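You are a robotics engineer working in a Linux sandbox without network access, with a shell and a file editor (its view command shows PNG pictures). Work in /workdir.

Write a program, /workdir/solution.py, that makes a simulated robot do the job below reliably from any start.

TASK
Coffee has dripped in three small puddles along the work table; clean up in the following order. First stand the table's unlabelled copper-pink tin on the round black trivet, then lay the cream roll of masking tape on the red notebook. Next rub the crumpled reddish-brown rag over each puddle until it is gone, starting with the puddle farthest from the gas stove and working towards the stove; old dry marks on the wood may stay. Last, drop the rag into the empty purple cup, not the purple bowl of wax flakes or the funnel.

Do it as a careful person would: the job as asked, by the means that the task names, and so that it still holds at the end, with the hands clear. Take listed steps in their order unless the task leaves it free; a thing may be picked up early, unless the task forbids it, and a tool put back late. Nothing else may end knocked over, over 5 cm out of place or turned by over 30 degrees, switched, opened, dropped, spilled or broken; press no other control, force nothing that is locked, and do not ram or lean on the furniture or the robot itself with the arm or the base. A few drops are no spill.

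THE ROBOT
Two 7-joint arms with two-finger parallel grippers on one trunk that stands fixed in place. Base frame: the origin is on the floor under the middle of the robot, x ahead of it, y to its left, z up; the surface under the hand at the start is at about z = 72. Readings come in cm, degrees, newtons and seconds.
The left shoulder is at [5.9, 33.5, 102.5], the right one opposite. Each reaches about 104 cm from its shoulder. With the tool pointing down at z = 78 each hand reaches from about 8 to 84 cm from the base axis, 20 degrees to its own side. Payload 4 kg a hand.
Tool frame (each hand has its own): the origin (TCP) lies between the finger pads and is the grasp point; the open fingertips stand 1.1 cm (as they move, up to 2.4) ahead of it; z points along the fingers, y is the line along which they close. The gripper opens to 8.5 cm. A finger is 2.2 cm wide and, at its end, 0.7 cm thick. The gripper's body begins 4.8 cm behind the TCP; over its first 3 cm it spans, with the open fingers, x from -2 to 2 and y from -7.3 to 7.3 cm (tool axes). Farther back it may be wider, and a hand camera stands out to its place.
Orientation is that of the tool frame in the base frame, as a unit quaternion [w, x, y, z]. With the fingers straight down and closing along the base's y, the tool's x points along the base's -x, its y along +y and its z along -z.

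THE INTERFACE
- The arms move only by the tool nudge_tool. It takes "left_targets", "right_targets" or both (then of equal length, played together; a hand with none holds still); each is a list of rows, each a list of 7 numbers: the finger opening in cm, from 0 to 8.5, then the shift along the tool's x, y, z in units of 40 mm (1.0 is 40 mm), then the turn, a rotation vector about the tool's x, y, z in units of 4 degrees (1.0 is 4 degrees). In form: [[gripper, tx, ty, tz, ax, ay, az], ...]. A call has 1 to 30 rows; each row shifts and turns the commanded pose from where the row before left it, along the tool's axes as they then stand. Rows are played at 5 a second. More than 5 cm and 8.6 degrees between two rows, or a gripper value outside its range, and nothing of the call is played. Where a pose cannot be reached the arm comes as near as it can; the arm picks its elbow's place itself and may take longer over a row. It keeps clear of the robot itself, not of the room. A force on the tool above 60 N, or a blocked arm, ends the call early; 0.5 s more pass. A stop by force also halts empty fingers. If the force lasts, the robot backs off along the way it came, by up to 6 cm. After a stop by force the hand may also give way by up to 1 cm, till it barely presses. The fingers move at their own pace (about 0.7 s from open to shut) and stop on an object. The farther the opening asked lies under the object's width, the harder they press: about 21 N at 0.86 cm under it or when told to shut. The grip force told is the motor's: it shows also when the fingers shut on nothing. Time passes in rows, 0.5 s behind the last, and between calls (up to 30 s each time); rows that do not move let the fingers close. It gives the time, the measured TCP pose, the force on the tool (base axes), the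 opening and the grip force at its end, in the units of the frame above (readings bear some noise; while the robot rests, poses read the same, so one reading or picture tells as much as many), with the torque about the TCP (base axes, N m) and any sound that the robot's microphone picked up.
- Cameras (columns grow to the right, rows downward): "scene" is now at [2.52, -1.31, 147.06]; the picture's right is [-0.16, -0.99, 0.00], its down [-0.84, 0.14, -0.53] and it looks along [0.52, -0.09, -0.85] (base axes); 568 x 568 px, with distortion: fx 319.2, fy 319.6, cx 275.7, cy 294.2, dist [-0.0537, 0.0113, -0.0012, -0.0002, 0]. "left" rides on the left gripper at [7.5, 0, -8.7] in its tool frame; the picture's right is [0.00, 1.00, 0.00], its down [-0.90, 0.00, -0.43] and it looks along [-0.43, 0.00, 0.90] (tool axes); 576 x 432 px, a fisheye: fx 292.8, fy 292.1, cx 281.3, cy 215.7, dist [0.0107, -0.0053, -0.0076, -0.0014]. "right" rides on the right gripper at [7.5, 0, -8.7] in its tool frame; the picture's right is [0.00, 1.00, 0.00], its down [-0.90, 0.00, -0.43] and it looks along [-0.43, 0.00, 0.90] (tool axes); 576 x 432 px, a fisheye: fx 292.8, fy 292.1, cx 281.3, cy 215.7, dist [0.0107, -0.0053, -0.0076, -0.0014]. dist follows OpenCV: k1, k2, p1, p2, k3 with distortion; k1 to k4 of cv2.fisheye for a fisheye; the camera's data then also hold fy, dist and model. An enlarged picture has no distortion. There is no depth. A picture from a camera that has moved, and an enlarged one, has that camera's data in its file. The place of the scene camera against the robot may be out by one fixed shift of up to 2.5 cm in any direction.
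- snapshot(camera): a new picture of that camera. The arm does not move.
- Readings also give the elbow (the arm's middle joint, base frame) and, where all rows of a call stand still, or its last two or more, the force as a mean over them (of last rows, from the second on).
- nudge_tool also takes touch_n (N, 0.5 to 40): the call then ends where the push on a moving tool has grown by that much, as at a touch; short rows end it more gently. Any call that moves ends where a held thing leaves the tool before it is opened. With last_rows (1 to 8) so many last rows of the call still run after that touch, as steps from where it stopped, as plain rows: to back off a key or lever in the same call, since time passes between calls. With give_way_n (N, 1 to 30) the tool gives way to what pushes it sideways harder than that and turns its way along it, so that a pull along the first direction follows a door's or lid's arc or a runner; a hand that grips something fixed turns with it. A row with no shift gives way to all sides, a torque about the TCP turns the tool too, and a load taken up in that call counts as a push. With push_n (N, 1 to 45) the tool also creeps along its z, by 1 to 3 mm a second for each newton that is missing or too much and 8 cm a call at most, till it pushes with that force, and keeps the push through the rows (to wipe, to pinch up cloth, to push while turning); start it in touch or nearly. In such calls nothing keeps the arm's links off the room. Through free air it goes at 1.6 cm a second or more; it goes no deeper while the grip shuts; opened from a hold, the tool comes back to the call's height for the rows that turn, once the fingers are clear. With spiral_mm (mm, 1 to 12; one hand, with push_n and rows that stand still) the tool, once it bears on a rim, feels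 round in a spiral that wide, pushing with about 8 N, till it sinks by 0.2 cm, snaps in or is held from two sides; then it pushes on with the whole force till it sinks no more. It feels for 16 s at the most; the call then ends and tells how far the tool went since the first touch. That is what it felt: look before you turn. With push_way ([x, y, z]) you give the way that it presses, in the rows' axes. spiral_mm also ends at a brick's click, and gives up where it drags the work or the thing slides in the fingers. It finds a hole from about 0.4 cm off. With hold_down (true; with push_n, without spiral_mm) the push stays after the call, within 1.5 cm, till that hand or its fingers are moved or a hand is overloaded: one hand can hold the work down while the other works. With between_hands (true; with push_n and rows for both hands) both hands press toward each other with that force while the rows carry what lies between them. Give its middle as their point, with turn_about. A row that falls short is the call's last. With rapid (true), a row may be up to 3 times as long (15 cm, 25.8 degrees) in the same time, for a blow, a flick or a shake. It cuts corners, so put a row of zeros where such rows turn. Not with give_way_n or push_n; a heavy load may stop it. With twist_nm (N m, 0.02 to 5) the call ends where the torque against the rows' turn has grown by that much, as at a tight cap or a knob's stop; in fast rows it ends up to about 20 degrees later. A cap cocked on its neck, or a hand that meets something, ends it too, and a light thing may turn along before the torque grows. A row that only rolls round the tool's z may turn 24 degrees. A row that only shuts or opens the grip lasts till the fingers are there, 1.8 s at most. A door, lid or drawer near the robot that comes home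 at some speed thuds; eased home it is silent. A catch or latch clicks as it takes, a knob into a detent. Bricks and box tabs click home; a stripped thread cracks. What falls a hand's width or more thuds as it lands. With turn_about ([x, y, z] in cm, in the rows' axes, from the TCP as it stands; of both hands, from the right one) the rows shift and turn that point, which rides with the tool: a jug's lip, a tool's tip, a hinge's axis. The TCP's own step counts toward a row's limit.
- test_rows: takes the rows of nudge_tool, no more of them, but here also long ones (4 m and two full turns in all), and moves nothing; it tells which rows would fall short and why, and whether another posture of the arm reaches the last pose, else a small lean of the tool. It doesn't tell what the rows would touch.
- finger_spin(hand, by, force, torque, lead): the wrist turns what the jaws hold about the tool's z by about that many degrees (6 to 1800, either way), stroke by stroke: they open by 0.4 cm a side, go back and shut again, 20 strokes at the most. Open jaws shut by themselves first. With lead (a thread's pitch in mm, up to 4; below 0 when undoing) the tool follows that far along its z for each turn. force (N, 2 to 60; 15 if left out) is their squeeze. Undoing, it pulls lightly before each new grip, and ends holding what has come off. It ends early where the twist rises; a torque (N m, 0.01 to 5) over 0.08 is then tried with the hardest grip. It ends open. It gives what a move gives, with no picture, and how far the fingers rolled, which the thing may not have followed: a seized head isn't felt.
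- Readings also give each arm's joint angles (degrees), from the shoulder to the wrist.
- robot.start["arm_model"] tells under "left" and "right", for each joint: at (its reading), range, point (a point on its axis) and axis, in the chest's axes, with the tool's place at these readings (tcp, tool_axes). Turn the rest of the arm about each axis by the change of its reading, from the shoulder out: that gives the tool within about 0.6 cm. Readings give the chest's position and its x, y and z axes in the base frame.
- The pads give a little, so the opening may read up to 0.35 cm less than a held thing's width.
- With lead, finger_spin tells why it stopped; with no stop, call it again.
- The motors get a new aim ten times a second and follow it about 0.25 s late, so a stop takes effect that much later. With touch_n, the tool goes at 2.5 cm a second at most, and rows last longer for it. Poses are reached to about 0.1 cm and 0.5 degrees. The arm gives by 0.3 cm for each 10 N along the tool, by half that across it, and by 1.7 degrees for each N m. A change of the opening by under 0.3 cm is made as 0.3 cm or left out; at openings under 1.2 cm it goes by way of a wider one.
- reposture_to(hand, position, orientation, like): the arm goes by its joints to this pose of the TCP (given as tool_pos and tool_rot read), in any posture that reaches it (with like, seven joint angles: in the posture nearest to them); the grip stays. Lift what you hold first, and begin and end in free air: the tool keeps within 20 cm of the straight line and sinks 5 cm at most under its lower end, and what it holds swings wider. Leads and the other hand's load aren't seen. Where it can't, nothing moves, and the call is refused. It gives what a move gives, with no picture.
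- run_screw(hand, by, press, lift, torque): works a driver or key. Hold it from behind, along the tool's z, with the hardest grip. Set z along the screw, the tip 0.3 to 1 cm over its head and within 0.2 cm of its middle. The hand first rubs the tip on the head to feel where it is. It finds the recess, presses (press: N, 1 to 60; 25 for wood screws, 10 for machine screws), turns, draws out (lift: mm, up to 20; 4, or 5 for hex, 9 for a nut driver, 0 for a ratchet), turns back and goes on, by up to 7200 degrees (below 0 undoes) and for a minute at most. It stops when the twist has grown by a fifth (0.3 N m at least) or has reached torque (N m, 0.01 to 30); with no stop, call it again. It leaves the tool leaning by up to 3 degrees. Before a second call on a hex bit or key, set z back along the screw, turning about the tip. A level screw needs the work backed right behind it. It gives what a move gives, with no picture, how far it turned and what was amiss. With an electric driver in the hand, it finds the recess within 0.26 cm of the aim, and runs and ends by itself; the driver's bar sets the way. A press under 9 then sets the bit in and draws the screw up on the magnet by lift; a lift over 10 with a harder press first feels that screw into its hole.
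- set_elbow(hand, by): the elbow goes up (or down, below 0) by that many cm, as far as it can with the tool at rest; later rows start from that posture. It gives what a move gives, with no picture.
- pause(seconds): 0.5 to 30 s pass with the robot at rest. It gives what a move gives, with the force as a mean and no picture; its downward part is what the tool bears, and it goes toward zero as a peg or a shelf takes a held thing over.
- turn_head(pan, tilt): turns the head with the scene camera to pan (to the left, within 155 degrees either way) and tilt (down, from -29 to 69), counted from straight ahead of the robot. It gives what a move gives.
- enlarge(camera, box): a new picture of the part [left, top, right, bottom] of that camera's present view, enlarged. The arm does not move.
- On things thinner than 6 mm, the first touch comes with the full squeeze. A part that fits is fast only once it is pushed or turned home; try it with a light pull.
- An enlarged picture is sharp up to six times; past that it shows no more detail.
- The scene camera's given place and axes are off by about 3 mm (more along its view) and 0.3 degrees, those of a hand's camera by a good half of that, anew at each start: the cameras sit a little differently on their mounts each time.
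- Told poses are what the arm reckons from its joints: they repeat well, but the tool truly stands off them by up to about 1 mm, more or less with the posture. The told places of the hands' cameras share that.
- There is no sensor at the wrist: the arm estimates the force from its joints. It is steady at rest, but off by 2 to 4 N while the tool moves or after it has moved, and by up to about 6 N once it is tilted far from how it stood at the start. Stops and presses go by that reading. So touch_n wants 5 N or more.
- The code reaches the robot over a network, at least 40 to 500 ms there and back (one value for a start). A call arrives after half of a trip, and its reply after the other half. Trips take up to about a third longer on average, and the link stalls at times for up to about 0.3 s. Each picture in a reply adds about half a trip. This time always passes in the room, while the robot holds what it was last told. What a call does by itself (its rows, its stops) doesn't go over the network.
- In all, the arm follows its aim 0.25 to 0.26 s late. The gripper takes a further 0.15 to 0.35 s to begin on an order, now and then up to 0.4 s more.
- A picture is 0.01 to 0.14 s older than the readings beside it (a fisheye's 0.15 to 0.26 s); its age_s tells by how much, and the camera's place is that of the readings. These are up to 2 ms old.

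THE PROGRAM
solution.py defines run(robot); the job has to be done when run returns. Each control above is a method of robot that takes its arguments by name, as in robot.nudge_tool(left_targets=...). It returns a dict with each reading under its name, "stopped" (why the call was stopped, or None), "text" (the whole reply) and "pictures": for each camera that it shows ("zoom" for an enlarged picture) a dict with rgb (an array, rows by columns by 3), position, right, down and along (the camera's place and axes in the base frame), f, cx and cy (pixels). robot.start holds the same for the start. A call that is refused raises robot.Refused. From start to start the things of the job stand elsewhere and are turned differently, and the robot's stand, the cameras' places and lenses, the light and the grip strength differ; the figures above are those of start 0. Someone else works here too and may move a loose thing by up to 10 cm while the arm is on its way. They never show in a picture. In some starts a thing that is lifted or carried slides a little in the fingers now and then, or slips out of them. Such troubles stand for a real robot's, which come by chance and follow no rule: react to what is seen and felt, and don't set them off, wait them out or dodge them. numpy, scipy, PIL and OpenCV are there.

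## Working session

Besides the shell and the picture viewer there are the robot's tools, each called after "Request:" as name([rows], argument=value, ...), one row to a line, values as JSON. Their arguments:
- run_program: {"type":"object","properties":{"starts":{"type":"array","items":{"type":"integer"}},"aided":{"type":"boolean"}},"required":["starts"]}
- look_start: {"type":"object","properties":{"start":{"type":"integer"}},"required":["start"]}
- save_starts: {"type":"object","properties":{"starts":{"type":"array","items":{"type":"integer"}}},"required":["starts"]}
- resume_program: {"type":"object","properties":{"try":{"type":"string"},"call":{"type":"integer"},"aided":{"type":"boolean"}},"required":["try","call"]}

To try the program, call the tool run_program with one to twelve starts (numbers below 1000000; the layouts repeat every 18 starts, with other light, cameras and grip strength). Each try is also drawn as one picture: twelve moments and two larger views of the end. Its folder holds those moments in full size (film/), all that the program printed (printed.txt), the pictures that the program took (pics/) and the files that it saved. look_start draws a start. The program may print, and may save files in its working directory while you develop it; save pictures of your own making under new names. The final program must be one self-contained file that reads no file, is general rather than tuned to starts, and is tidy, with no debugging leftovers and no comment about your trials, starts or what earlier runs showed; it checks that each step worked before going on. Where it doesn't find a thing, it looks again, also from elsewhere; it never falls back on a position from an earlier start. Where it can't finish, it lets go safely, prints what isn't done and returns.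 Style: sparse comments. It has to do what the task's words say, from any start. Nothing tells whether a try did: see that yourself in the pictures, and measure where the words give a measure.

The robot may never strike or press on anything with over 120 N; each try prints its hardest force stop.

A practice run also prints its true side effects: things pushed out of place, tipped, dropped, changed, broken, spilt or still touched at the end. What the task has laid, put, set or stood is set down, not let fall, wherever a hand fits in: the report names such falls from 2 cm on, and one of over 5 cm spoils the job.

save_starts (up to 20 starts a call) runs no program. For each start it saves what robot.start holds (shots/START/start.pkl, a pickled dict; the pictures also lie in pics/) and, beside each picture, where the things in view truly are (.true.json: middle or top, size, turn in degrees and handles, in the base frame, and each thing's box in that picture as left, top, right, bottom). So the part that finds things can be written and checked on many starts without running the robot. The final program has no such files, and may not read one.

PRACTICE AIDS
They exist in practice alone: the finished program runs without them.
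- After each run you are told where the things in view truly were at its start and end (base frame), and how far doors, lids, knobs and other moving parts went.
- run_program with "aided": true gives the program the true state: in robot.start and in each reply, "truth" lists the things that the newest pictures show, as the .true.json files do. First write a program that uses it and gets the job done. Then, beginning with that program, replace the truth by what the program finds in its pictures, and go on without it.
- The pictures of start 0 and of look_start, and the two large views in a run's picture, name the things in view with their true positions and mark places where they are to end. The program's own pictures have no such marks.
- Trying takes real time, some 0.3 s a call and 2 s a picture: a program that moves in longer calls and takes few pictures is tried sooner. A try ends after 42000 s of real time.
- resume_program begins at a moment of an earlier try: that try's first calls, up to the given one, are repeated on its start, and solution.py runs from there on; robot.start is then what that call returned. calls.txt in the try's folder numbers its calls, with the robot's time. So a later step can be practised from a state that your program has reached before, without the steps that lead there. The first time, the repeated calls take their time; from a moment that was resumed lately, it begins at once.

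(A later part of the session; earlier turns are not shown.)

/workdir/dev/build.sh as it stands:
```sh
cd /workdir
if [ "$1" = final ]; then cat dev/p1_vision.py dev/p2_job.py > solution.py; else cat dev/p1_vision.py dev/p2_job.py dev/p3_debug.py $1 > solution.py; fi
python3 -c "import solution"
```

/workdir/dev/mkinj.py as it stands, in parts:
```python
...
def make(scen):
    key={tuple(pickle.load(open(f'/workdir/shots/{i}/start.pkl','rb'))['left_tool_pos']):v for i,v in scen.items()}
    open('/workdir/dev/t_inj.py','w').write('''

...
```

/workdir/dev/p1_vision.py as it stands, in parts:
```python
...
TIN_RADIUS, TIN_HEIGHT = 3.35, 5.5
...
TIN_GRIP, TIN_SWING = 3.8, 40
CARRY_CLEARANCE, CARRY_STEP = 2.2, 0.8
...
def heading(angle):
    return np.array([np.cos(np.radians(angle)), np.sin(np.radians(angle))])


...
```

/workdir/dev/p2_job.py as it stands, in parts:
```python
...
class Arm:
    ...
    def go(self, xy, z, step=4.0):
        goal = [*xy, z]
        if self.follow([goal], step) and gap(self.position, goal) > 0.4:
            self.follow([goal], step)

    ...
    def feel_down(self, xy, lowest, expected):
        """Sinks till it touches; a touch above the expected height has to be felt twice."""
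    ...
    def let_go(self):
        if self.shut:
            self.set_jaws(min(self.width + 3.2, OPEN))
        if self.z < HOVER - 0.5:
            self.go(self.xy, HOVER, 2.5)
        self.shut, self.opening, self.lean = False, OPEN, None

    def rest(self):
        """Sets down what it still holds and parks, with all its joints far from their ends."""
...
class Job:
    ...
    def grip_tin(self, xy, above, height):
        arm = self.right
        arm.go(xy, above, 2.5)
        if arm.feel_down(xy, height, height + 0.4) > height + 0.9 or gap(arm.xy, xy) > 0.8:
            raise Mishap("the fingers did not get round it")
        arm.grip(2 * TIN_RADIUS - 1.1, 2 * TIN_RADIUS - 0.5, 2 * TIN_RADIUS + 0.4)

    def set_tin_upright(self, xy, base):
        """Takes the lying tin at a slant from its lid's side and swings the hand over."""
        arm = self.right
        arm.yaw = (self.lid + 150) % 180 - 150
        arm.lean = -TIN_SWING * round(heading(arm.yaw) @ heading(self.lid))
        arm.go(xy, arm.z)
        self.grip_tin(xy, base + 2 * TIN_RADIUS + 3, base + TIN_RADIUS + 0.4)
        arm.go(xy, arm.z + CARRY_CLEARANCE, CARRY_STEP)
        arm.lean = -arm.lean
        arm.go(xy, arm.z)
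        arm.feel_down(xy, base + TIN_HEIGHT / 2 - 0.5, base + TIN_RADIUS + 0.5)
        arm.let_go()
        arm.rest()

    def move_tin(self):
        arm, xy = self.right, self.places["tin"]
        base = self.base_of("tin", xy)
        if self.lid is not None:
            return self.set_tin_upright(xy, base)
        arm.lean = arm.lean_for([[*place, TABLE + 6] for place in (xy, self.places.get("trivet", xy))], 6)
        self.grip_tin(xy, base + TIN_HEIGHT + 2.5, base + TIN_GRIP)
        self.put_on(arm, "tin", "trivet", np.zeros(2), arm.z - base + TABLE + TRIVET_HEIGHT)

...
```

Request:
run_program(starts=[0,4,7,11,3,19], aided=true)

```text
start 0: the program ran to its end; ended at 213 s after 139 calls; force stops 0; side effects: empty rose tipped; picture: runs/020_start0/film.png
truly, at the start (base frame, cm): empty tin middle [38.0, -3.0, 74.7], turned -90.0 degrees; trivet top [33.6, -41.2, 73.8], turned -164.0 degrees; masking tape roll middle [38.0, 20.0, 72.9], turned -90.0 degrees; notebook middle [68.8, 1.0, 72.3], turned -76.0 degrees; rag middle [55.0, 15.1, 72.8], its own corners [[50.5, 18.7, 72.5], [51.6, 11.7, 72.0], [59.0, 11.6, 72.5], [59.1, 18.4, 72.6]], 62% lying open; plastic cup middle [53.6, 30.9, 74.8], turned 169.0 degrees; tin lid middle [38.0, -3.0, 76.9], turned -90.0 degrees; fresh tissue middle [62.9, -25.0, 72.1], its own corners [[58.1, -19.5, 72.1], [57.0, -29.4, 72.0], [67.3, -30.5, 72.0], [68.2, -20.6, 72.0]], 100% lying open; spoon middle [64.0, -13.5, 72.9], turned 6.0 degrees; strip of masking tape middle [41.9, 21.3, 72.9], turned 108.0 degrees; tin lid middle [79.5, -25.0, 76.9], turned -50.0 degrees; notebook cover middle [68.8, 1.0, 72.6], turned to -0.0 degrees (shut 0.0, open 178.0); crumpled tissue middle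 [65.5, 37.4, 72.9], its own corners [[62.8, 41.0, 72.6], [63.4, 34.7, 72.0], [68.2, 34.4, 72.0], [67.6, 39.9, 72.1]], 61% lying open; empty tin middle [79.5, -25.0, 74.7], turned -50.0 degrees; scale power button middle [75.7, 21.7, 74.4], slid to -0.0 (shut 0.0, open 0.1); scale tare button middle [76.0, 20.0, 74.4], slid to -0.0 (shut 0.0, open 0.1)
truly, at the end (base frame, cm): empty tin middle [37.2, -20.6, 75.3], turned -88.0 degrees; trivet top [33.6, -41.2, 73.8], turned -164.0 degrees; masking tape roll middle [38.0, 20.0, 72.9], turned -90.0 degrees; notebook middle [68.8, 1.0, 72.3], turned -76.0 degrees; rag middle [55.0, 15.1, 72.8], its own corners [[50.5, 18.7, 72.5], [51.6, 11.7, 72.0], [59.0, 11.6, 72.5], [59.1, 18.4, 72.6]], 62% lying open; plastic cup middle [53.6, 30.9, 74.8], turned 169.0 degrees; trivet middle [33.6, -41.2, 72.9], turned -164.0 degrees; strip of masking tape middle [41.9, 21.3, 72.9], turned 108.0 degrees; tin lid middle [34.9, -20.6, 75.3], turned -88.0 degrees; crumpled tissue middle [65.5, 37.4, 72.9], its own corners [[62.8, 41.0, 72.6], [63.4, 34.7, 72.0], [68.2, 34.4, 72.0], [67.6, 39.9, 72.1]], 61% lying open; tape label middle [53.0, -60.2, 72.2], turned -99.0 degrees; tape label middle [56.2, -60.2, 72.3], turned -86.0 degrees; fresh tissue middle [62.9, -25.0, 72.1], its own corners [[58.1, -19.5, 72.1], [57.0, -29.4, 72.0], [67.3, -30.5, 72.0], [68.2, -20.6, 72.0]], 100% lying open; tape label middle [59.4, -60.2, 72.2], turned -79.0 degrees; tongs middle [71.5, -52.5, 73.5], turned 4.0 degrees; lighter middle [74.4, 41.8, 72.6], turned -60.0 degrees
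truly, parts that move: notebook cover turns from 0 (shut) to 178 (open) degrees: -0 at the start, -0 to -0 on the way, -0 at the end; scale power button slides from 0 (shut) to 1 (open) mm: -0 at the start, -0 to -0 on the way, -0 at the end; scale tare button slides from 0 (shut) to 1 (open) mm: -0 at the start, -0 to -0 on the way, -0 at the end
LAID the tin on its side at [ 37. -20.]
#36 t=74.9 r [37.29, -20.35, 86.04] F[-0.8, 0.6, -1.5] w=8.53 g=0.0 q=[-10, 29, -64, 144, 94, 46, 48]   ['right hand out of reach, approached as far as the arm can: row 4 (row 4: joint 4 at its end (1 is at the shoulder); short by 0.1 cm and 4.0 degrees)']
#37 t=75.7 r [37.29, -20.34, 86.04] F[-0.8, 0.6, -1.5] w=8.53 g=0.1 q=[-10, 29, -64, 144, 94, 46, 49]   ['right hand out of reach, approached as far as the arm can: row 1 (row 1: joint 4 at its end (1 is at the shoulder); short by 2.2 cm and 6.0 degrees)']
#38 t=76.6 r [37.29, -20.35, 86.04] F[-0.8, 0.6, -1.5] w=8.53 g=0.1 q=[-10, 29, -64, 144, 94, 46, 49]   ['right hand out of reach, approached as far as the arm can: row 1 (row 1: joint 4 at its end (1 is at the shoulder); short by 2.2 cm and 6.0 degrees)']
#39 t=77.9 r [37.4, -20.19, 85.67] F[-1.1, -0.6, -0.7] w=8.53 g=0.0 q=[-15, 50, -85, 144, 92, 73, 48] {'touch_n': 6}  ['right hand out of reach, approached as far as the arm can: row 2 (row 2: joint 4 at its end (1 is at the shoulder); short by 0.5 cm and 1.0 
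Going for the tin again, as the fingers did not get round it.
#46 t=87.9 r [37.32, -20.39, 85.96] F[0.5, -1.5, -0.2] w=8.53 g=0.0 q=[-12, 30, -65, 145, 95, 45, 49]   ['right hand out of reach, approached as far as the arm can: row 5 (row 5: joint 4 at its end (1 is at the shoulder); short by 0.1 cm and 5.0 degrees)']
Going for the tin again, as the fingers did not get round it.
Going for the tin again, as the fingers did not get round it.
Going for the tin again, as the fingers did not get round it.
Going for the tin again, as the fingers did not get round it.
Going for the tin again, as the fingers did not get round it.
Going for the tin again, as the fingers did not get round it.
Going for the tin again, as the fingers did not get round it.
Going for the tin again, as the fingers did not get round it.
Going for the tin again, as the fingers did not get round it.
Stopped, as too many attempts with the tin went wrong. Not done: tin on the trivet, tape on the notebook, puddles wiped, rag in the cup, last check

start 4: the program ran to its end; ended at 150 s after 70 calls; force stops 0; side effects: none; picture: runs/020_start4/film.png
truly, at the start (base frame, cm): empty tin middle [38.0, -13.0, 74.7], turned -90.0 degrees; trivet top [40.2, -36.4, 73.8], turned -133.0 degrees; masking tape roll middle [38.0, 10.0, 72.9], turned -90.0 degrees; notebook middle [68.8, -9.0, 72.3], turned -76.0 degrees; rag middle [55.0, 5.1, 72.8], its own corners [[50.5, 8.7, 72.5], [51.6, 1.7, 72.0], [59.0, 1.6, 72.5], [59.0, 8.4, 72.6]], 62% lying open; plastic cup middle [56.6, 40.2, 74.8], turned 56.0 degrees; tin lid middle [38.0, -13.0, 76.9], turned -90.0 degrees; strip of masking tape middle [41.9, 11.3, 72.9], turned 108.0 degrees; trivet middle [40.2, -36.4, 72.9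], turned -133.0 degrees; spoon middle [64.0, -23.5, 72.9], turned 6.0 degrees; fresh tissue middle [62.9, -35.0, 72.1], its own corners [[58.0, -29.5, 72.1], [57.0, -39.4, 72.0], [67.3, -40.5, 72.0], [68.2, -30.6, 72.0]], 100% lying open; crumpled tissue middle [65.5, 27.4, 72.9], its own corners [[62.8, 31.0, 72.6], [63.4, 24.7, 72.0], [68.2, 24.4, 72.0], [67.6, 29.9, 72.1]], 61% lying open; notebook cover middle [68.8, -9.0, 72.6], turned to -0.0 degrees (shut 0.0, open 178.0); tin lid middle [79.5, -35.0, 76.9], turned -50.0 degrees
truly, at the end (base frame, cm): empty tin middle [40.2, -36.5, 76.5], turned 118.0 degrees; trivet top [40.2, -36.4, 73.8], turned -133.0 degrees; masking tape roll middle [38.0, 10.0, 72.9], turned -90.0 degrees; notebook middle [68.8, -9.0, 72.3], turned -76.0 degrees; rag middle [55.0, 5.1, 72.8], its own corners [[50.5, 8.7, 72.5], [51.6, 1.7, 72.0], [59.0, 1.6, 72.5], [59.0, 8.4, 72.6]], 62% lying open; plastic cup middle [56.6, 40.2, 74.8], turned 56.0 degrees; tin lid middle [40.2, -36.5, 78.7], turned 118.0 degrees; trivet middle [40.2, -36.4, 72.9], turned -133.0 degrees; fresh tissue middle [62.9, -35.0, 72.1], its own corners [[58.0, -29.5, 72.1], [57.0, -39.4, 72.0], [67.3, -40.5, 72.0], [68.2, -30.6, 72.0]], 100% lying open; crumpled tissue middle [65.5, 27.4, 72.9], its own corners [[62.8, 31.0, 72.6], [63.4, 24.7, 72.0], [68.2, 24.4, 72.0], [67.6, 29.9, 72.1]], 61% lying open; strip of masking tape middle [41.9, 11.3, 72.9], turned 108.0 degrees; spoon middle [64.0, -23.5, 72.9], turned 6.0 degrees; lighter middle [74.4, 31.8, 72.6], turned -60.0 degrees; tin lid middle [75.5, 39.6, 72.6], turned -90.0 degrees; tape label middle [53.0, -70.2, 72.2], turned -99.0 degrees; probe thermometer middle [80.1, 48.0, 72.8], turned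 22.0 degrees
truly, parts that move: notebook cover turns from 0 (shut) to 178 (open) degrees: -0 at the start, -0 to -0 on the way, -0 at the end
LAID the tin on its side at [ 36. -18.]
Done: tin on the trivet
Stopped, as practice ends here. Not done: tape on the notebook, puddles wiped, rag in the cup, last check

start 7: the program ran to its end; ended at 131 s after 69 calls; force stops 0; side effects: none; picture: runs/020_start7/film.png
truly, at the start (base frame, cm): empty tin middle [38.0, -8.0, 74.7], turned -90.0 degrees; trivet top [39.8, -33.2, 73.8], turned -154.0 degrees; masking tape roll middle [38.0, 15.0, 72.9], turned -90.0 degrees; notebook middle [68.8, -4.0, 72.3], turned -76.0 degrees; rag middle [55.0, 10.1, 72.8], its own corners [[50.5, 13.7, 72.5], [51.6, 6.7, 72.0], [59.0, 6.6, 72.5], [59.1, 13.4, 72.6]], 62% lying open; plastic cup middle [54.2, 32.0, 74.8], turned -136.0 degrees; tin lid middle [38.0, -8.0, 76.9], turned -90.0 degrees; trivet middle [39.8, -33.2, 72.9], turned -154.0 degrees; strip of masking tape middle [41.9, 16.3, 72.9], turned 108.0 degrees; fresh tissue middle [62.9, -30.0, 72.1], its own corners [[58.1, -24.5, 72.1], [57.0, -34.4, 72.0], [67.3, -35.5, 72.0], [68.2, -25.6, 72.0]], 100% lying open; spoon middle [64.0, -18.5, 72.9], turned 6.0 degrees; crumpled tissue middle [65.5, 32.4, 72.9], its own corners [[62.8, 36.0, 72.6], [63.4, 29.7, 72.0], [68.2, 29.4, 72.0], [67.6, 34.9, 72.1]], 61% lying open; notebook cover middle [68.8, -4.0, 72.6], turned to -0.0 degrees (shut 0.0, open 178.0); tin lid middle [79.5, -30.0, 76.9], turned -50.0 degrees; scale power button middle [75.7, 16.7, 74.4], slid to -0.0 (shut 0.0, open 0.1); scale tare button middle [76.0, 15.0, 74.4], slid to -0.0 (shut 0.0, open 0.1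)
truly, at the end (base frame, cm): empty tin middle [39.7, -33.3, 76.5], turned -171.0 degrees; trivet top [39.8, -33.2, 73.8], turned -154.0 degrees; masking tape roll middle [38.0, 15.0, 72.9], turned -90.0 degrees; notebook middle [68.8, -4.0, 72.3], turned -76.0 degrees; rag middle [55.0, 10.1, 72.8], its own corners [[50.5, 13.7, 72.5], [51.6, 6.7, 72.0], [59.0, 6.6, 72.5], [59.1, 13.4, 72.6]], 62% lying open; plastic cup middle [54.2, 32.0, 74.8], turned -136.0 degrees; tin lid middle [39.7, -33.3, 78.7], turned -171.0 degrees; trivet middle [39.8, -33.2, 72.9], turned -154.0 degrees; strip of masking tape middle [41.9, 16.3, 72.9], turned 108.0 degrees; crumpled tissue middle [65.5, 32.4, 72.9], its own corners [[62.8, 36.0, 72.6], [63.4, 29.7, 72.0], [68.2, 29.4, 72.0], [67.6, 34.9, 72.1]], 61% lying open; fresh tissue middle [62.9, -30.0, 72.1], its own corners [[58.1, -24.5, 72.1], [57.0, -34.4, 72.0], [67.3, -35.5, 72.0], [68.2, -25.6, 72.0]], 100% lying open; tape label middle [53.0, -65.2, 72.2], turned -99.0 degrees; tape label middle [56.2, -65.2, 72.3], turned -86.0 degrees; tape label middle [59.4, -65.2, 72.2], turned -79.0 degrees; lighter middle [74.4, 36.8, 72.6], turned -60.0 degrees; tongs middle [71.5, -57.5, 73.5], turned 4.0 degrees
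truly, parts that move: notebook cover turns from 0 (shut) to 178 (open) degrees: -0 at the start, -0 to -0 on the way, -0 at the end; scale power button slides from 0 (shut) to 1 (open) mm: -0 at the start, -0 to -0 on the way, -0 at the end; scale tare button slides from 0 (shut) to 1 (open) mm: -0 at the start, -0 to -0 on the way, -0 at the end
LAID the tin on its side at [ 40. -16.]
#42 t=89.4 r [40.48, -16.0, 77.99] F[-0.2, 0.1, 0.2] w=6.55 g=28.5 q=[6, 61, -58, 144, 116, 80, 25]   ['right hand out of reach, approached as far as the arm can: row 11 (row 11: joint 4 at its end (1 is at the shoulder); short by 0.0 cm and 5.0 degrees)']
#43 t=91.5 r [40.67, -15.82, 76.07] F[0.4, -1.3, 1.4] w=6.55 g=28.8 q=[1, 91, -81, 145, 119, 117, 38] {'touch_n': 6}  ['right hand out of reach, approached as far as the arm can: row 6 (row 6: joint 4, 6 at its end (1 is at the shoulder); short by 0.4 cm and 1
Done: tin on the trivet
Stopped, as practice ends here. Not done: tape on the notebook, puddles wiped, rag in the cup, last check

start 11: the program ran to its end; ended at 151 s after 72 calls; force stops 0; side effects: none; picture: runs/020_start11/film.png
truly, at the start (base frame, cm): empty tin middle [33.0, -13.0, 74.7], turned -90.0 degrees; trivet top [28.2, -39.5, 73.8], turned -164.0 degrees; masking tape roll middle [33.0, 10.0, 72.9], turned -90.0 degrees; notebook middle [63.8, -9.0, 72.3], turned -76.0 degrees; rag middle [50.0, 5.1, 72.8], its own corners [[45.5, 8.7, 72.5], [46.6, 1.7, 72.0], [54.0, 1.6, 72.5], [54.0, 8.4, 72.6]], 62% lying open; plastic cup middle [53.8, 38.3, 74.8], turned -89.0 degrees; tin lid middle [33.0, -13.0, 76.9], turned -90.0 degrees; spoon middle [59.0, -23.5, 72.9], turned 6.0 degrees; crumpled tissue middle [60.5, 27.4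, 72.9], its own corners [[57.8, 31.0, 72.6], [58.4, 24.7, 72.0], [63.2, 24.4, 72.0], [62.6, 29.9, 72.1]], 61% lying open; strip of masking tape middle [36.9, 11.3, 72.9], turned 108.0 degrees; scale power button middle [70.7, 11.7, 74.4], slid to -0.0 (shut 0.0, open 0.1); fresh tissue middle [57.9, -35.0, 72.1], its own corners [[53.0, -29.5, 72.1], [52.0, -39.4, 72.0], [62.3, -40.5, 72.0], [63.2, -30.6, 72.0]], 100% lying open; scale tare button middle [71.0, 10.0, 74.4], slid to -0.0 (shut 0.0, open 0.1); scale light button middle [71.2, 8.3, 74.4], slid to -0.0 (shut 0.0, open 0.1); notebook cover middle [63.8, -9.0, 72.6], turned to -0.0 degrees (shut 0.0, open 178.0); wooden stick middle [78.4, 20.3, 76.5], turned -108.0 degrees
truly, at the end (base frame, cm): empty tin middle [28.3, -39.6, 76.5], turned 99.0 degrees; trivet top [28.2, -39.5, 73.8], turned -164.0 degrees; masking tape roll middle [33.0, 10.0, 72.9], turned -90.0 degrees; notebook middle [63.8, -9.0, 72.3], turned -76.0 degrees; rag middle [50.0, 5.1, 72.8], its own corners [[45.5, 8.7, 72.5], [46.6, 1.7, 72.0], [54.0, 1.6, 72.5], [54.0, 8.4, 72.6]], 62% lying open; plastic cup middle [53.8, 38.3, 74.8], turned -89.0 degrees; tin lid middle [28.3, -39.6, 78.7], turned 99.0 degrees; trivet middle [28.2, -39.5, 72.9], turned -164.0 degrees; fresh tissue middle [57.9, -35.0, 72.1], its own corners [[53.0, -29.5, 72.1], [52.0, -39.4, 72.0], [62.3, -40.5, 72.0], [63.2, -30.6, 72.0]], 100% lying open; crumpled tissue middle [60.5, 27.4, 72.9], its own corners [[57.8, 31.0, 72.6], [58.4, 24.7, 72.0], [63.2, 24.4, 72.0], [62.6, 29.9, 72.1]], 61% lying open; spoon middle [59.0, -23.5, 72.9], turned 6.0 degrees; strip of masking tape middle [36.9, 11.3, 72.9], turned 108.0 degrees; lighter middle [69.4,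 31.8, 72.6], turned -60.0 degrees; tin lid middle [74.5, -35.0, 76.9], turned -50.0 degrees; tin lid middle [70.5, 39.6, 72.6], turned -90.0 degrees; probe thermometer middle [75.1, 48.0, 72.8], turned 22.0 degrees
truly, parts that move: scale power button slides from 0 (shut) to 1 (open) mm: -0 at the start, -0 to -0 on the way, -0 at the end; scale tare button slides from 0 (shut) to 1 (open) mm: -0 at the start, -0 to -0 on the way, -0 at the end; scale light button slides from 0 (shut) to 1 (open) mm: -0 at the start, -0 to -0 on the way, -0 at the end; notebook cover turns from 0 (shut) to 178 (open) degrees: -0 at the start, -0 to -0 on the way, -0 at the end
#33 t=73.8 r [31.99, -22.11, 84.08] F[0.5, 1.2, -0.6] w=8.53 g=0.0 q=[66, 91, 128, 134, -61, 117, -175]   ['right hand out of reach, approached as far as the arm can: row 21 (row 21: joint 6, 7 at its end (1 is at the shoulder); short by 0.2 cm and 4.0 degrees
#34 t=74.7 r [31.98, -22.13, 84.09] F[-0.1, 0.9, -0.3] w=8.53 g=0.1 q=[66, 91, 128, 134, -61, 117, -175]   ['right hand out of reach, approached as far as the arm can: row 1 (row 1: joint 6, 7 at its end (1 is at the shoulder); short by 1.2 cm and 6.0 degrees)
LAID the tin on its side at [ 32. -22.]
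Done: tin on the trivet
Stopped, as practice ends here. Not done: tape on the notebook, puddles wiped, rag in the cup, last check

start 3: the program ran to its end; ended at 119 s after 68 calls; force stops 0; side effects: none; picture: runs/020_start3/film.png
truly, at the start (base frame, cm): empty tin middle [33.0, -13.0, 74.7], turned -90.0 degrees; trivet top [32.2, -39.4, 73.8], turned -119.0 degrees; masking tape roll middle [33.0, 10.0, 72.9], turned -90.0 degrees; notebook middle [63.8, -9.0, 72.3], turned -76.0 degrees; rag middle [50.0, 5.1, 72.8], its own corners [[45.5, 8.7, 72.5], [46.6, 1.7, 72.0], [54.0, 1.6, 72.5], [54.0, 8.4, 72.6]], 62% lying open; plastic cup middle [48.6, 34.0, 74.8], turned 168.0 degrees; tin lid middle [33.0, -13.0, 76.9], turned -90.0 degrees; crumpled tissue middle [60.5, 27.4, 72.9], its own corners [[57.8, 31.0, 72.6], [58.4, 24.7, 72.0], [63.2, 24.4, 72.0], [62.6, 29.9, 72.1]], 61% lying open; strip of masking tape middle [36.9, 11.3, 72.9], turned 108.0 degrees; scale power button middle [70.7, 11.7, 74.4], slid to -0.0 (shut 0.0, open 0.1); scale tare button middle [71.0, 10.0, 74.4], slid to -0.0 (shut 0.0, open 0.1); scale light button middle [71.2, 8.3, 74.4], slid to -0.0 (shut 0.0, open 0.1); wooden stick middle [78.4, 20.3, 76.5], turned -108.0 degrees; kitchen scale middle [76.9, 13.9, 74.1], turned -83.0 degrees; lighter middle [69.4, 31.8, 72.6], turned -60.0 degrees; paper tissue middle [66.5, -3.7, 72.0], its own corners [[59.3, -2.4, 72.0], [64.7, -10.8, 72.0], [73.7, -5.1, 72.0], [68.3, 3.3, 72.0]], 100% lying open
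truly, at the end (base frame, cm): empty tin middle [32.1, -39.2, 76.5], turned -34.0 degrees; trivet top [32.2, -39.4, 73.8], turned -119.0 degrees; masking tape roll middle [33.0, 10.0, 72.9], turned -90.0 degrees; notebook middle [63.8, -9.0, 72.3], turned -76.0 degrees; rag middle [50.0, 5.1, 72.8], its own corners [[45.5, 8.7, 72.5], [46.6, 1.7, 72.0], [54.0, 1.6, 72.5], [54.0, 8.4, 72.6]], 62% lying open; plastic cup middle [48.6, 34.0, 74.8], turned 168.0 degrees; tin lid middle [32.1, -39.2, 78.7], turned -34.0 degrees; trivet middle [32.2, -39.4, 72.9], turned -119.0 degrees; fresh tissue middle [57.9, -35.0, 72.1], its own corners [[53.0, -29.5, 72.1], [52.0, -39.4, 72.0], [62.3, -40.5, 72.0], [63.2, -30.6, 72.0]], 100% lying open; crumpled tissue middle [60.5, 27.4, 72.9], its own corners [[57.8, 31.0, 72.6], [58.4, 24.7, 72.0], [63.2, 24.4, 72.0], [62.6, 29.9, 72.1]], 61% lying open; spoon middle [59.0, -23.5, 72.9], turned 6.0 degrees; strip of masking tape middle [36.9, 11.3, 72.9], turned 108.0 degrees; lighter middle [69.4, 31.8, 72.6], turned -60.0 degrees; tin lid middle [74.5, -35.0, 76.9], turned -50.0 degrees; tin lid middle [70.5, 39.6, 72.6], turned -90.0 degrees; probe thermometer middle [75.1, 48.0, 72.8], turned 22.0 degrees
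truly, parts that move: scale power button slides from 0 (shut) to 1 (open) mm: -0 at the start, -0 to -0 on the way, -0 at the end; scale tare button slides from 0 (shut) to 1 (open) mm: -0 at the start, -0 to -0 on the way, -0 at the end; scale light button slides from 0 (shut) to 1 (open) mm: -0 at the start, -0 to -0 on the way, -0 at the end; notebook cover turns from 0 (shut) to 178 (open) degrees: -0 at the start, -0 to -0 on the way, -0 at the end
LAID the tin on its side at [ 33. -24.]
Done: tin on the trivet
Stopped, as practice ends here. Not done: tape on the notebook, puddles wiped, rag in the cup, last check

start 19: the program ran to its end; ended at 154 s after 70 calls; force stops 0; side effects: none; picture: runs/020_start19/film.png
truly, at the start (base frame, cm): empty tin middle [33.0, -3.0, 74.7], turned -90.0 degrees; trivet top [32.3, -24.5, 73.8], turned -152.0 degrees; masking tape roll middle [33.0, 20.0, 72.9], turned -90.0 degrees; notebook middle [63.8, 1.0, 72.3], turned -76.0 degrees; rag middle [50.0, 15.1, 72.8], its own corners [[45.5, 18.7, 72.5], [46.6, 11.7, 72.0], [54.0, 11.6, 72.5], [54.1, 18.4, 72.6]], 62% lying open; plastic cup middle [48.7, 37.0, 74.8], turned -64.0 degrees; crumpled tissue middle [60.5, 37.4, 72.9], its own corners [[57.8, 41.0, 72.6], [58.4, 34.7, 72.0], [63.2, 34.4, 72.0], [62.6, 39.9, 72.1]], 61% lying open; tin lid middle [33.0, -3.0, 76.9], turned -90.0 degrees; lighter middle [69.4, 41.8, 72.6], turned -60.0 degrees; strip of masking tape middle [36.9, 21.3, 72.9], turned 108.0 degrees; trivet middle [32.3, -24.5, 72.9], turned -152.0 degrees; tin lid middle [70.5, 49.6, 72.6], turned -90.0 degrees; spoon middle [59.0, -13.5, 72.9], turned 6.0 degrees; fresh tissue middle [57.9, -25.0, 72.1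], its own corners [[53.1, -19.5, 72.1], [52.0, -29.4, 72.0], [62.3, -30.5, 72.0], [63.2, -20.6, 72.0]], 100% lying open; wooden stick middle [78.6, 37.8, 76.5], turned -148.0 degrees; probe thermometer middle [75.1, 58.0, 72.8], turned 22.0 degrees
truly, at the end (base frame, cm): empty tin middle [32.4, -24.6, 76.5], turned 123.0 degrees; trivet top [32.3, -24.5, 73.8], turned -152.0 degrees; masking tape roll middle [33.0, 20.0, 72.9], turned -90.0 degrees; notebook middle [63.8, 1.0, 72.3], turned -76.0 degrees; rag middle [50.0, 15.1, 72.8], its own corners [[45.5, 18.7, 72.5], [46.6, 11.7, 72.0], [54.0, 11.6, 72.5], [54.1, 18.4, 72.6]], 62% lying open; plastic cup middle [48.7, 37.0, 74.8], turned -64.0 degrees; tin lid middle [32.4, -24.6, 78.7], turned 123.0 degrees; strip of masking tape middle [36.9, 21.3, 72.9], turned 108.0 degrees; crumpled tissue middle [60.5, 37.4, 72.9], its own corners [[57.8, 41.0, 72.6], [58.4, 34.7, 72.0], [63.2, 34.4, 72.0], [62.6, 39.9, 72.1]], 61% lying open; trivet middle [32.3, -24.5, 72.9], turned -152.0 degrees; fresh tissue middle [57.9, -25.0, 72.1], its own corners [[53.1, -19.5, 72.1], [52.0, -29.4, 72.0], [62.3, -30.5, 72.0], [63.2, -20.6, 72.0]], 100% lying open; tape label middle [48.0, -60.2, 72.2], turned -99.0 degrees; tape label middle [51.2, -60.2, 72.3], turned -86.0 degrees; tape label middle [54.4, -60.2, 72.2], turned -79.0 degrees; tongs middle [66.5, -52.5, 73.5], turned 4.0 degrees; lighter middle [69.4, 41.8, 72.6], turned -60.0 degrees
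truly, parts that move: scale power button slides from 0 (shut) to 1 (open) mm: -0 at the start, -0 to -0 on the way, -0 at the end; scale tare button slides from 0 (shut) to 1 (open) mm: -0 at the start, -0 to -0 on the way, -0 at the end; notebook cover turns from 0 (shut) to 178 (open) degrees: -0 at the start, -0 to -0 on the way, -0 at the end; lighter button slides from 0 (shut) to 4 (open) mm: -0 at the start, -0 to -0 on the way, -0 at the end
LAID the tin on its side at [33. -8.]
Done: tin on the trivet
Stopped, as practice ends here. Not done: tape on the notebook, puddles wiped, rag in the cup, last check
```

```bash
cd /workdir && python3 - <<'E'
s=open('dev/p2_job.py').read()
old=s[s.index("    def set_tin_upright("):s.index("    def move_tin(")]
new='''    def set_tin_upright(self, xy, base):
        """Swings the lying tin up from its lid's side; one that lies along the arm is turned across it first."""
        arm = self.right
        arm.yaw = (self.lid + 150) % 180 - 150
        slant = TIN_SWING * round(heading(arm.yaw) @ heading(self.lid)) if abs(arm.yaw + 90) < 45 else 0
        arm.lean = -slant
        arm.go(xy, arm.z)
        self.grip_tin(xy, base + 2 * TIN_RADIUS + 3, base + TIN_RADIUS + 0.4)
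        arm.go(xy, arm.z + CARRY_CLEARANCE, CARRY_STEP)
        arm.yaw, arm.lean = -90, slant
        arm.go(xy, arm.z)
        arm.feel_down(xy, base + TIN_HEIGHT / 2 - 0.5, base + TIN_RADIUS + 0.8)
        arm.let_go()
        arm.rest()

'''
open('dev/p2_job.py','w').write(s.replace(old,new))
import sys; sys.path.insert(0,'/workdir/dev')
import mkinj
sc={0:([90],(37,-20)), 7:([-80],(40,-16)), 5:([60],(32,-22)), 2:([-35],(42,-43))}
d={k:dict(only_tin=1,lay=v) for k,v in sc.items()}
mkinj.make(d)
E
bash dev/build.sh dev/t_inj.py; awk 'length>115{print FILENAME": "FNR": "length}' dev/p1_vision.py dev/p2_job.py
```

```text
(no output)
```

Request:
run_program(starts=[0,7,5,2], aided=true)

```text
start 0: the program ran to its end; ended at 157 s after 83 calls; force stops 0; side effects: none; picture: runs/021_start0/film.png
truly, at the start (base frame, cm): empty tin middle [38.0, -3.0, 74.7], turned -90.0 degrees; trivet top [33.6, -41.2, 73.8], turned -164.0 degrees; masking tape roll middle [38.0, 20.0, 72.9], turned -90.0 degrees; notebook middle [68.8, 1.0, 72.3], turned -76.0 degrees; rag middle [55.0, 15.1, 72.8], its own corners [[50.5, 18.7, 72.5], [51.6, 11.7, 72.0], [59.0, 11.6, 72.5], [59.1, 18.4, 72.6]], 62% lying open; plastic cup middle [53.6, 30.9, 74.8], turned 169.0 degrees; tin lid middle [38.0, -3.0, 76.9], turned -90.0 degrees; fresh tissue middle [62.9, -25.0, 72.1], its own corners [[58.1, -19.5, 72.1], [57.0, -29.4, 72.0], [67.3, -30.5, 72.0], [68.2, -20.6, 72.0]], 100% lying open; spoon middle [64.0, -13.5, 72.9], turned 6.0 degrees; strip of masking tape middle [41.9, 21.3, 72.9], turned 108.0 degrees; tin lid middle [79.5, -25.0, 76.9], turned -50.0 degrees; notebook cover middle [68.8, 1.0, 72.6], turned to -0.0 degrees (shut 0.0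, open 178.0); crumpled tissue middle [65.5, 37.4, 72.9], its own corners [[62.8, 41.0, 72.6], [63.4, 34.7, 72.0], [68.2, 34.4, 72.0], [67.6, 39.9, 72.1]], 61% lying open; empty tin middle [79.5, -25.0, 74.7], turned -50.0 degrees; scale power button middle [75.7, 21.7, 74.4], slid to -0.0 (shut 0.0, open 0.1); scale tare button middle [76.0, 20.0, 74.4], slid to -0.0 (shut 0.0, open 0.1)
truly, at the end (base frame, cm): empty tin middle [33.9, -41.2, 76.5], turned -102.0 degrees; trivet top [33.6, -41.2, 73.8], turned -164.0 degrees; masking tape roll middle [38.0, 20.0, 72.9], turned -90.0 degrees; notebook middle [68.8, 1.0, 72.3], turned -76.0 degrees; rag middle [55.0, 15.1, 72.8], its own corners [[50.5, 18.7, 72.5], [51.6, 11.7, 72.0], [59.0, 11.6, 72.5], [59.1, 18.4, 72.6]], 62% lying open; plastic cup middle [53.6, 30.9, 74.8], turned 169.0 degrees; tin lid middle [33.9, -41.2, 78.7], turned -102.0 degrees; trivet middle [33.6, -41.2, 72.9], turned -164.0 degrees; strip of masking tape middle [41.9, 21.3, 72.9], turned 108.0 degrees; crumpled tissue middle [65.5, 37.4, 72.9], its own corners [[62.8, 41.0, 72.6], [63.4, 34.7, 72.0], [68.2, 34.4, 72.0], [67.6, 39.9, 72.1]], 61% lying open; tape label middle [53.0, -60.2, 72.2], turned -99.0 degrees; tape label middle [56.2, -60.2, 72.3], turned -86.0 degrees; fresh tissue middle [62.9, -25.0, 72.1], its own corners [[58.1, -19.5, 72.1], [57.0, -29.4, 72.0], [67.3, -30.5, 72.0], [68.2, -20.6, 72.0]], 100% lying open; tape label middle [59.4, -60.2, 72.2], turned -79.0 degrees; tongs middle [71.5, -52.5, 73.5], turned 4.0 degrees; lighter middle [74.4, 41.8, 72.6], turned -60.0 degrees
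truly, parts that move: notebook cover turns from 0 (shut) to 178 (open) degrees: -0 at the start, -0 to -0 on the way, -0 at the end; scale power button slides from 0 (shut) to 1 (open) mm: -0 at the start, -0 to -0 on the way, -0 at the end; scale tare button slides from 0 (shut) to 1 (open) mm: -0 at the start, -0 to -0 on the way, -0 at the end; lighter button slides from 0 (shut) to 4 (open) mm: -0 at the start, -0 to -0 on the way, -0 at the end
LAID the tin on its side at [ 37. -20.]
Done: tin on the trivet
Stopped, as practice ends here. Not done: tape on the notebook, puddles wiped, rag in the cup, last check

start 7: the program ran to its end; ended at 161 s after 84 calls; force stops 0; side effects: none; picture: runs/021_start7/film.png
truly, at the start (base frame, cm): empty tin middle [38.0, -8.0, 74.7], turned -90.0 degrees; trivet top [39.8, -33.2, 73.8], turned -154.0 degrees; masking tape roll middle [38.0, 15.0, 72.9], turned -90.0 degrees; notebook middle [68.8, -4.0, 72.3], turned -76.0 degrees; rag middle [55.0, 10.1, 72.8], its own corners [[50.5, 13.7, 72.5], [51.6, 6.7, 72.0], [59.0, 6.6, 72.5], [59.1, 13.4, 72.6]], 62% lying open; plastic cup middle [54.2, 32.0, 74.8], turned -136.0 degrees; tin lid middle [38.0, -8.0, 76.9], turned -90.0 degrees; trivet middle [39.8, -33.2, 72.9], turned -154.0 degrees; strip of masking tape middle [41.9, 16.3, 72.9], turned 108.0 degrees; fresh tissue middle [62.9, -30.0, 72.1], its own corners [[58.1, -24.5, 72.1], [57.0, -34.4, 72.0], [67.3, -35.5, 72.0], [68.2, -25.6, 72.0]], 100% lying open; spoon middle [64.0, -18.5, 72.9], turned 6.0 degrees; crumpled tissue middle [65.5, 32.4, 72.9], its own corners [[62.8, 36.0, 72.6], [63.4, 29.7, 72.0], [68.2, 29.4, 72.0], [67.6, 34.9, 72.1]], 61% lying open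; notebook cover middle [68.8, -4.0, 72.6], turned to -0.0 degrees (shut 0.0, open 178.0); tin lid middle [79.5, -30.0, 76.9], turned -50.0 degrees; scale power button middle [75.7, 16.7, 74.4], slid to -0.0 (shut 0.0, open 0.1); scale tare button middle [76.0, 15.0, 74.4], slid to -0.0 (shut 0.0, open 0.1)
truly, at the end (base frame, cm): empty tin middle [39.7, -33.4, 76.5], turned 79.0 degrees; trivet top [39.8, -33.2, 73.8], turned -154.0 degrees; masking tape roll middle [38.0, 15.0, 72.9], turned -90.0 degrees; notebook middle [68.8, -4.0, 72.3], turned -76.0 degrees; rag middle [55.0, 10.1, 72.8], its own corners [[50.5, 13.7, 72.5], [51.6, 6.7, 72.0], [59.0, 6.6, 72.5], [59.1, 13.4, 72.6]], 62% lying open; plastic cup middle [54.2, 32.0, 74.8], turned -136.0 degrees; tin lid middle [39.7, -33.4, 78.7], turned 79.0 degrees; trivet middle [39.8, -33.2, 72.9], turned -154.0 degrees; strip of masking tape middle [41.9, 16.3, 72.9], turned 108.0 degrees; crumpled tissue middle [65.5, 32.4, 72.9], its own corners [[62.8, 36.0, 72.6], [63.4, 29.7, 72.0], [68.2, 29.4, 72.0], [67.6, 34.9, 72.1]], 61% lying open; fresh tissue middle [62.9, -30.0, 72.1], its own corners [[58.1, -24.5, 72.1], [57.0, -34.4, 72.0], [67.3, -35.5, 72.0], [68.2, -25.6, 72.0]], 100% lying open; tape label middle [53.0, -65.2, 72.2], turned -99.0 degrees; tape label middle [56.2, -65.2, 72.3], turned -86.0 degrees; tape label middle [59.4, -65.2, 72.2], turned -79.0 degrees; lighter middle [74.4, 36.8, 72.6], turned -60.0 degrees; tongs middle [71.5, -57.5, 73.5], turned 4.0 degrees
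truly, parts that move: notebook cover turns from 0 (shut) to 178 (open) degrees: -0 at the start, -0 to -0 on the way, -0 at the end; scale power button slides from 0 (shut) to 1 (open) mm: -0 at the start, -0 to -0 on the way, -0 at the end; scale tare button slides from 0 (shut) to 1 (open) mm: -0 at the start, -0 to -0 on the way, -0 at the end
LAID the tin on its side at [ 40. -16.]
Done: tin on the trivet
Stopped, as practice ends here. Not done: tape on the notebook, puddles wiped, rag in the cup, last check

start 5: the program crashed; ended at 57 s after 26 calls; force stops 0; side effects: empty rose tipped; empty rose/cap is still touched; picture: runs/021_start5/film.png
truly, at the start (base frame, cm): empty tin middle [43.0, -3.0, 74.7], turned -90.0 degrees; trivet top [43.3, -25.1, 73.8], turned -101.0 degrees; masking tape roll middle [43.0, 20.0, 72.9], turned -90.0 degrees; notebook middle [73.8, 1.0, 72.3], turned -76.0 degrees; rag middle [60.0, 15.1, 72.8], its own corners [[55.5, 18.7, 72.5], [56.6, 11.7, 72.0], [64.0, 11.6, 72.5], [64.1, 18.4, 72.6]], 62% lying open; plastic cup middle [58.5, 30.9, 74.8], turned 66.0 degrees; tin lid middle [43.0, -3.0, 76.9], turned -90.0 degrees; strip of masking tape middle [46.9, 21.3, 72.9], turned 108.0 degrees; trivet middle [43.3, -25.1, 72.9], turned -101.0 degrees; crumpled tissue middle [70.5, 37.4, 72.9], its own corners [[67.8, 41.0, 72.6], [68.4, 34.7, 72.0], [73.2, 34.4, 72.0], [72.6, 39.9, 72.1]], 61% lying open; spoon middle [69.0, -13.5, 72.9], turned 6.0 degrees; fresh tissue middle [67.9, -25.0, 72.1], its own corners [[63.1, -19.5, 72.1], [62.0, -29.4, 72.0], [72.3, -30.5, 72.0], [73.2, -20.6, 72.0]], 100% lying open; notebook cover middle [73.8, 1.0, 72.6], turned to -0.0 degrees (shut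 0.0, open 178.0)
truly, at the end (base frame, cm): empty tin middle [37.6, -12.8, 75.3], turned -156.0 degrees; trivet top [43.3, -25.1, 73.8], turned -101.0 degrees; masking tape roll middle [43.0, 20.0, 72.9], turned -90.0 degrees; notebook middle [73.8, 1.0, 72.3], turned -76.0 degrees; rag middle [60.0, 15.1, 72.8], its own corners [[55.5, 18.7, 72.5], [56.6, 11.7, 72.0], [64.0, 11.6, 72.5], [64.1, 18.4, 72.6]], 62% lying open; plastic cup middle [58.5, 30.9, 74.8], turned 66.0 degrees; tin lid middle [36.8, -10.7, 75.3], turned -156.0 degrees; trivet middle [43.3, -25.1, 72.9], turned -101.0 degrees; fresh tissue middle [67.9, -25.0, 72.1], its own corners [[63.1, -19.5, 72.1], [62.0, -29.4, 72.0], [72.3, -30.5, 72.0], [73.2, -20.6, 72.0]], 100% lying open; spoon middle [69.0, -13.5, 72.9], turned 6.0 degrees; crumpled tissue middle [70.5, 37.4, 72.9], its own corners [[67.8, 41.0, 72.6], [68.4, 34.7, 72.0], [73.2, 34.4, 72.0], [72.6, 39.9, 72.1]], 61% lying open; notebook cover middle [73.8, 1.0, 72.6], turned to -0.0 degrees (shut 0.0, open 178.0); paper tissue middle [76.5, 6.3, 72.0], its own corners [[69.3, 7.6, 72.0], [74.7, -0.8, 72.0], [83.7, 4.9, 72.0], [78.3, 13.3, 72.0]], 100% lying open
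truly, parts that move: notebook cover turns from 0 (shut) to 178 (open) degrees: -0 at the start, -0 to -0 on the way, -0 at the end; scale light button slides from 0 (shut) to 1 (open) mm: -0 at the start, -0 to -0 on the way, -0 at the end
#26 t=56.6 r [37.57, -12.49, 79.2] F[1.1, 0.7, 1.3] w=5.6 g=0.9 q=[0, 44, -49, 118, 51, 42, 38]  stopped in row 6 (right hand): the held thing left the tool; the commanded pose is now the measured one 
Traceback (most recent call last):
  File "solution.py", line 974, in run
    _run2(robot)
    ~~~~~^^^^^^^
  File "solution.py", line 898, in run
    _run(spy)
    ~~~~^^^^^
  File "solution.py", line 840, in run
    steps[0][1]()
    ~~~~~~~~~~~^^
  File "solution.py", line 927, in stand
    for t in turns: arm.yaw += t; arm.go(xy, arm.z)
                                  ~~~~~~^^^^^^^^^^^
  File "solution.py", line 415, in go
    if self.follow([goal], step) and gap(self.position, goal) > 0.4:
       ~~~~~~~~~~~^^^^^^^^^^^^^^
  File "solution.py", line 411, in follow
    return self._play(rows, **options)
           ~~~~~~~~~~^^^^^^^^^^^^^^^^^
  File "solution.py", line 393, in _play
    raise Mishap("it slipped out of the fingers")
<run_path>.Mishap: it slipped out of the fingers

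start 2: the program ran to its end; ended at 132 s after 67 calls; force stops 0; side effects: none; picture: runs/021_start2/film.png
truly, at the start (base frame, cm): empty tin middle [38.0, -8.0, 74.7], turned -90.0 degrees; trivet top [44.1, -49.3, 73.8], turned 59.0 degrees; masking tape roll middle [38.0, 16.0, 72.9], turned 147.0 degrees; notebook middle [68.8, -4.0, 72.3], turned -75.0 degrees; rag middle [55.0, 10.1, 72.8], its own corners [[50.5, 13.7, 72.5], [51.6, 6.7, 72.0], [59.0, 6.6, 72.5], [59.0, 13.4, 72.6]], 62% lying open; plastic cup middle [53.7, 22.5, 74.8], turned -45.0 degrees; tin lid middle [38.0, -8.0, 76.9], turned -90.0 degrees; strip of masking tape middle [36.9, 12.0, 72.9], turned -15.0 degrees; crumpled tissue middle [65.5, 32.4, 72.9], its own corners [[62.8, 36.0, 72.6], [63.4, 29.7, 72.0], [68.2, 29.4, 72.0], [67.6, 34.9, 72.1]], 61% lying open; scale power button middle [75.7, 16.7, 74.4], slid to -0.0 (shut 0.0, open 0.1); scale tare button middle [76.0, 15.0, 74.4], slid to -0.0 (shut 0.0, open 0.1); lighter middle [74.4, 36.8, 72.6], turned -60.0 degrees; scale light button middle [76.2, 13.3, 74.4], slid to -0.0 (shut 0.0, open 0.1); fresh tissue middle [62.9, -30.0, 72.1], its own corners [[58.1, -24.5, 72.1], [57.0, -34.4, 72.0], [67.3, -35.5, 72.0], [68.2, -25.5, 72.0]], 100% lying open; spoon middle [64.0, -18.5, 72.9], turned 6.0 degrees; wooden stick middle [83.4, 25.3, 76.5], turned -108.0 degrees
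truly, at the end (base frame, cm): empty tin middle [44.1, -49.3, 76.5], turned -72.0 degrees; trivet top [44.1, -49.3, 73.8], turned 59.0 degrees; masking tape roll middle [38.0, 16.0, 72.9], turned 147.0 degrees; notebook middle [68.8, -4.0, 72.3], turned -75.0 degrees; rag middle [55.0, 10.1, 72.8], its own corners [[50.5, 13.7, 72.5], [51.6, 6.7, 72.0], [59.0, 6.6, 72.5], [59.0, 13.4, 72.6]], 62% lying open; plastic cup middle [53.7, 22.5, 74.8], turned -45.0 degrees; tin lid middle [44.1, -49.3, 78.7], turned -72.0 degrees; trivet middle [44.1, -49.3, 72.9], turned 59.0 degrees; crumpled tissue middle [65.5, 32.4, 72.9], its own corners [[62.8, 36.0, 72.6], [63.4, 29.7, 72.0], [68.2, 29.4, 72.0], [67.6, 34.9, 72.1]], 61% lying open; fresh tissue middle [62.9, -30.0, 72.1], its own corners [[58.1, -24.5, 72.1], [57.0, -34.4, 72.0], [67.3, -35.5, 72.0], [68.2, -25.5, 72.0]], 100% lying open; strip of masking tape middle [36.9, 12.0, 72.9], turned -15.0 degrees; tape label middle [53.0, -65.2, 72.2], turned -99.0 degrees; tape label middle [56.2, -65.2, 72.3], turned -86.0 degrees; tape label middle [59.4, -65.2, 72.2], turned -79.0 degrees; lighter middle [74.4, 36.8, 72.6], turned -60.0 degrees; tongs middle [71.5, -57.5, 73.5], turned 4.0 degrees
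truly, parts that move: scale power button slides from 0 (shut) to 1 (open) mm: -0 at the start, -0 to -0 on the way, -0 at the end; scale tare button slides from 0 (shut) to 1 (open) mm: -0 at the start, -0 to -0 on the way, -0 at the end; scale light button slides from 0 (shut) to 1 (open) mm: -0 at the start, -0 to -0 on the way, -0 at the end; notebook cover turns from 0 (shut) to 178 (open) degrees: -0 at the start, -0 to -0 on the way, -0 at the end
LAID the tin on its side at [ 42. -43.]
Done: tin on the trivet
Stopped, as practice ends here. Not done: tape on the notebook, puddles wiped, rag in the cup, last check
```

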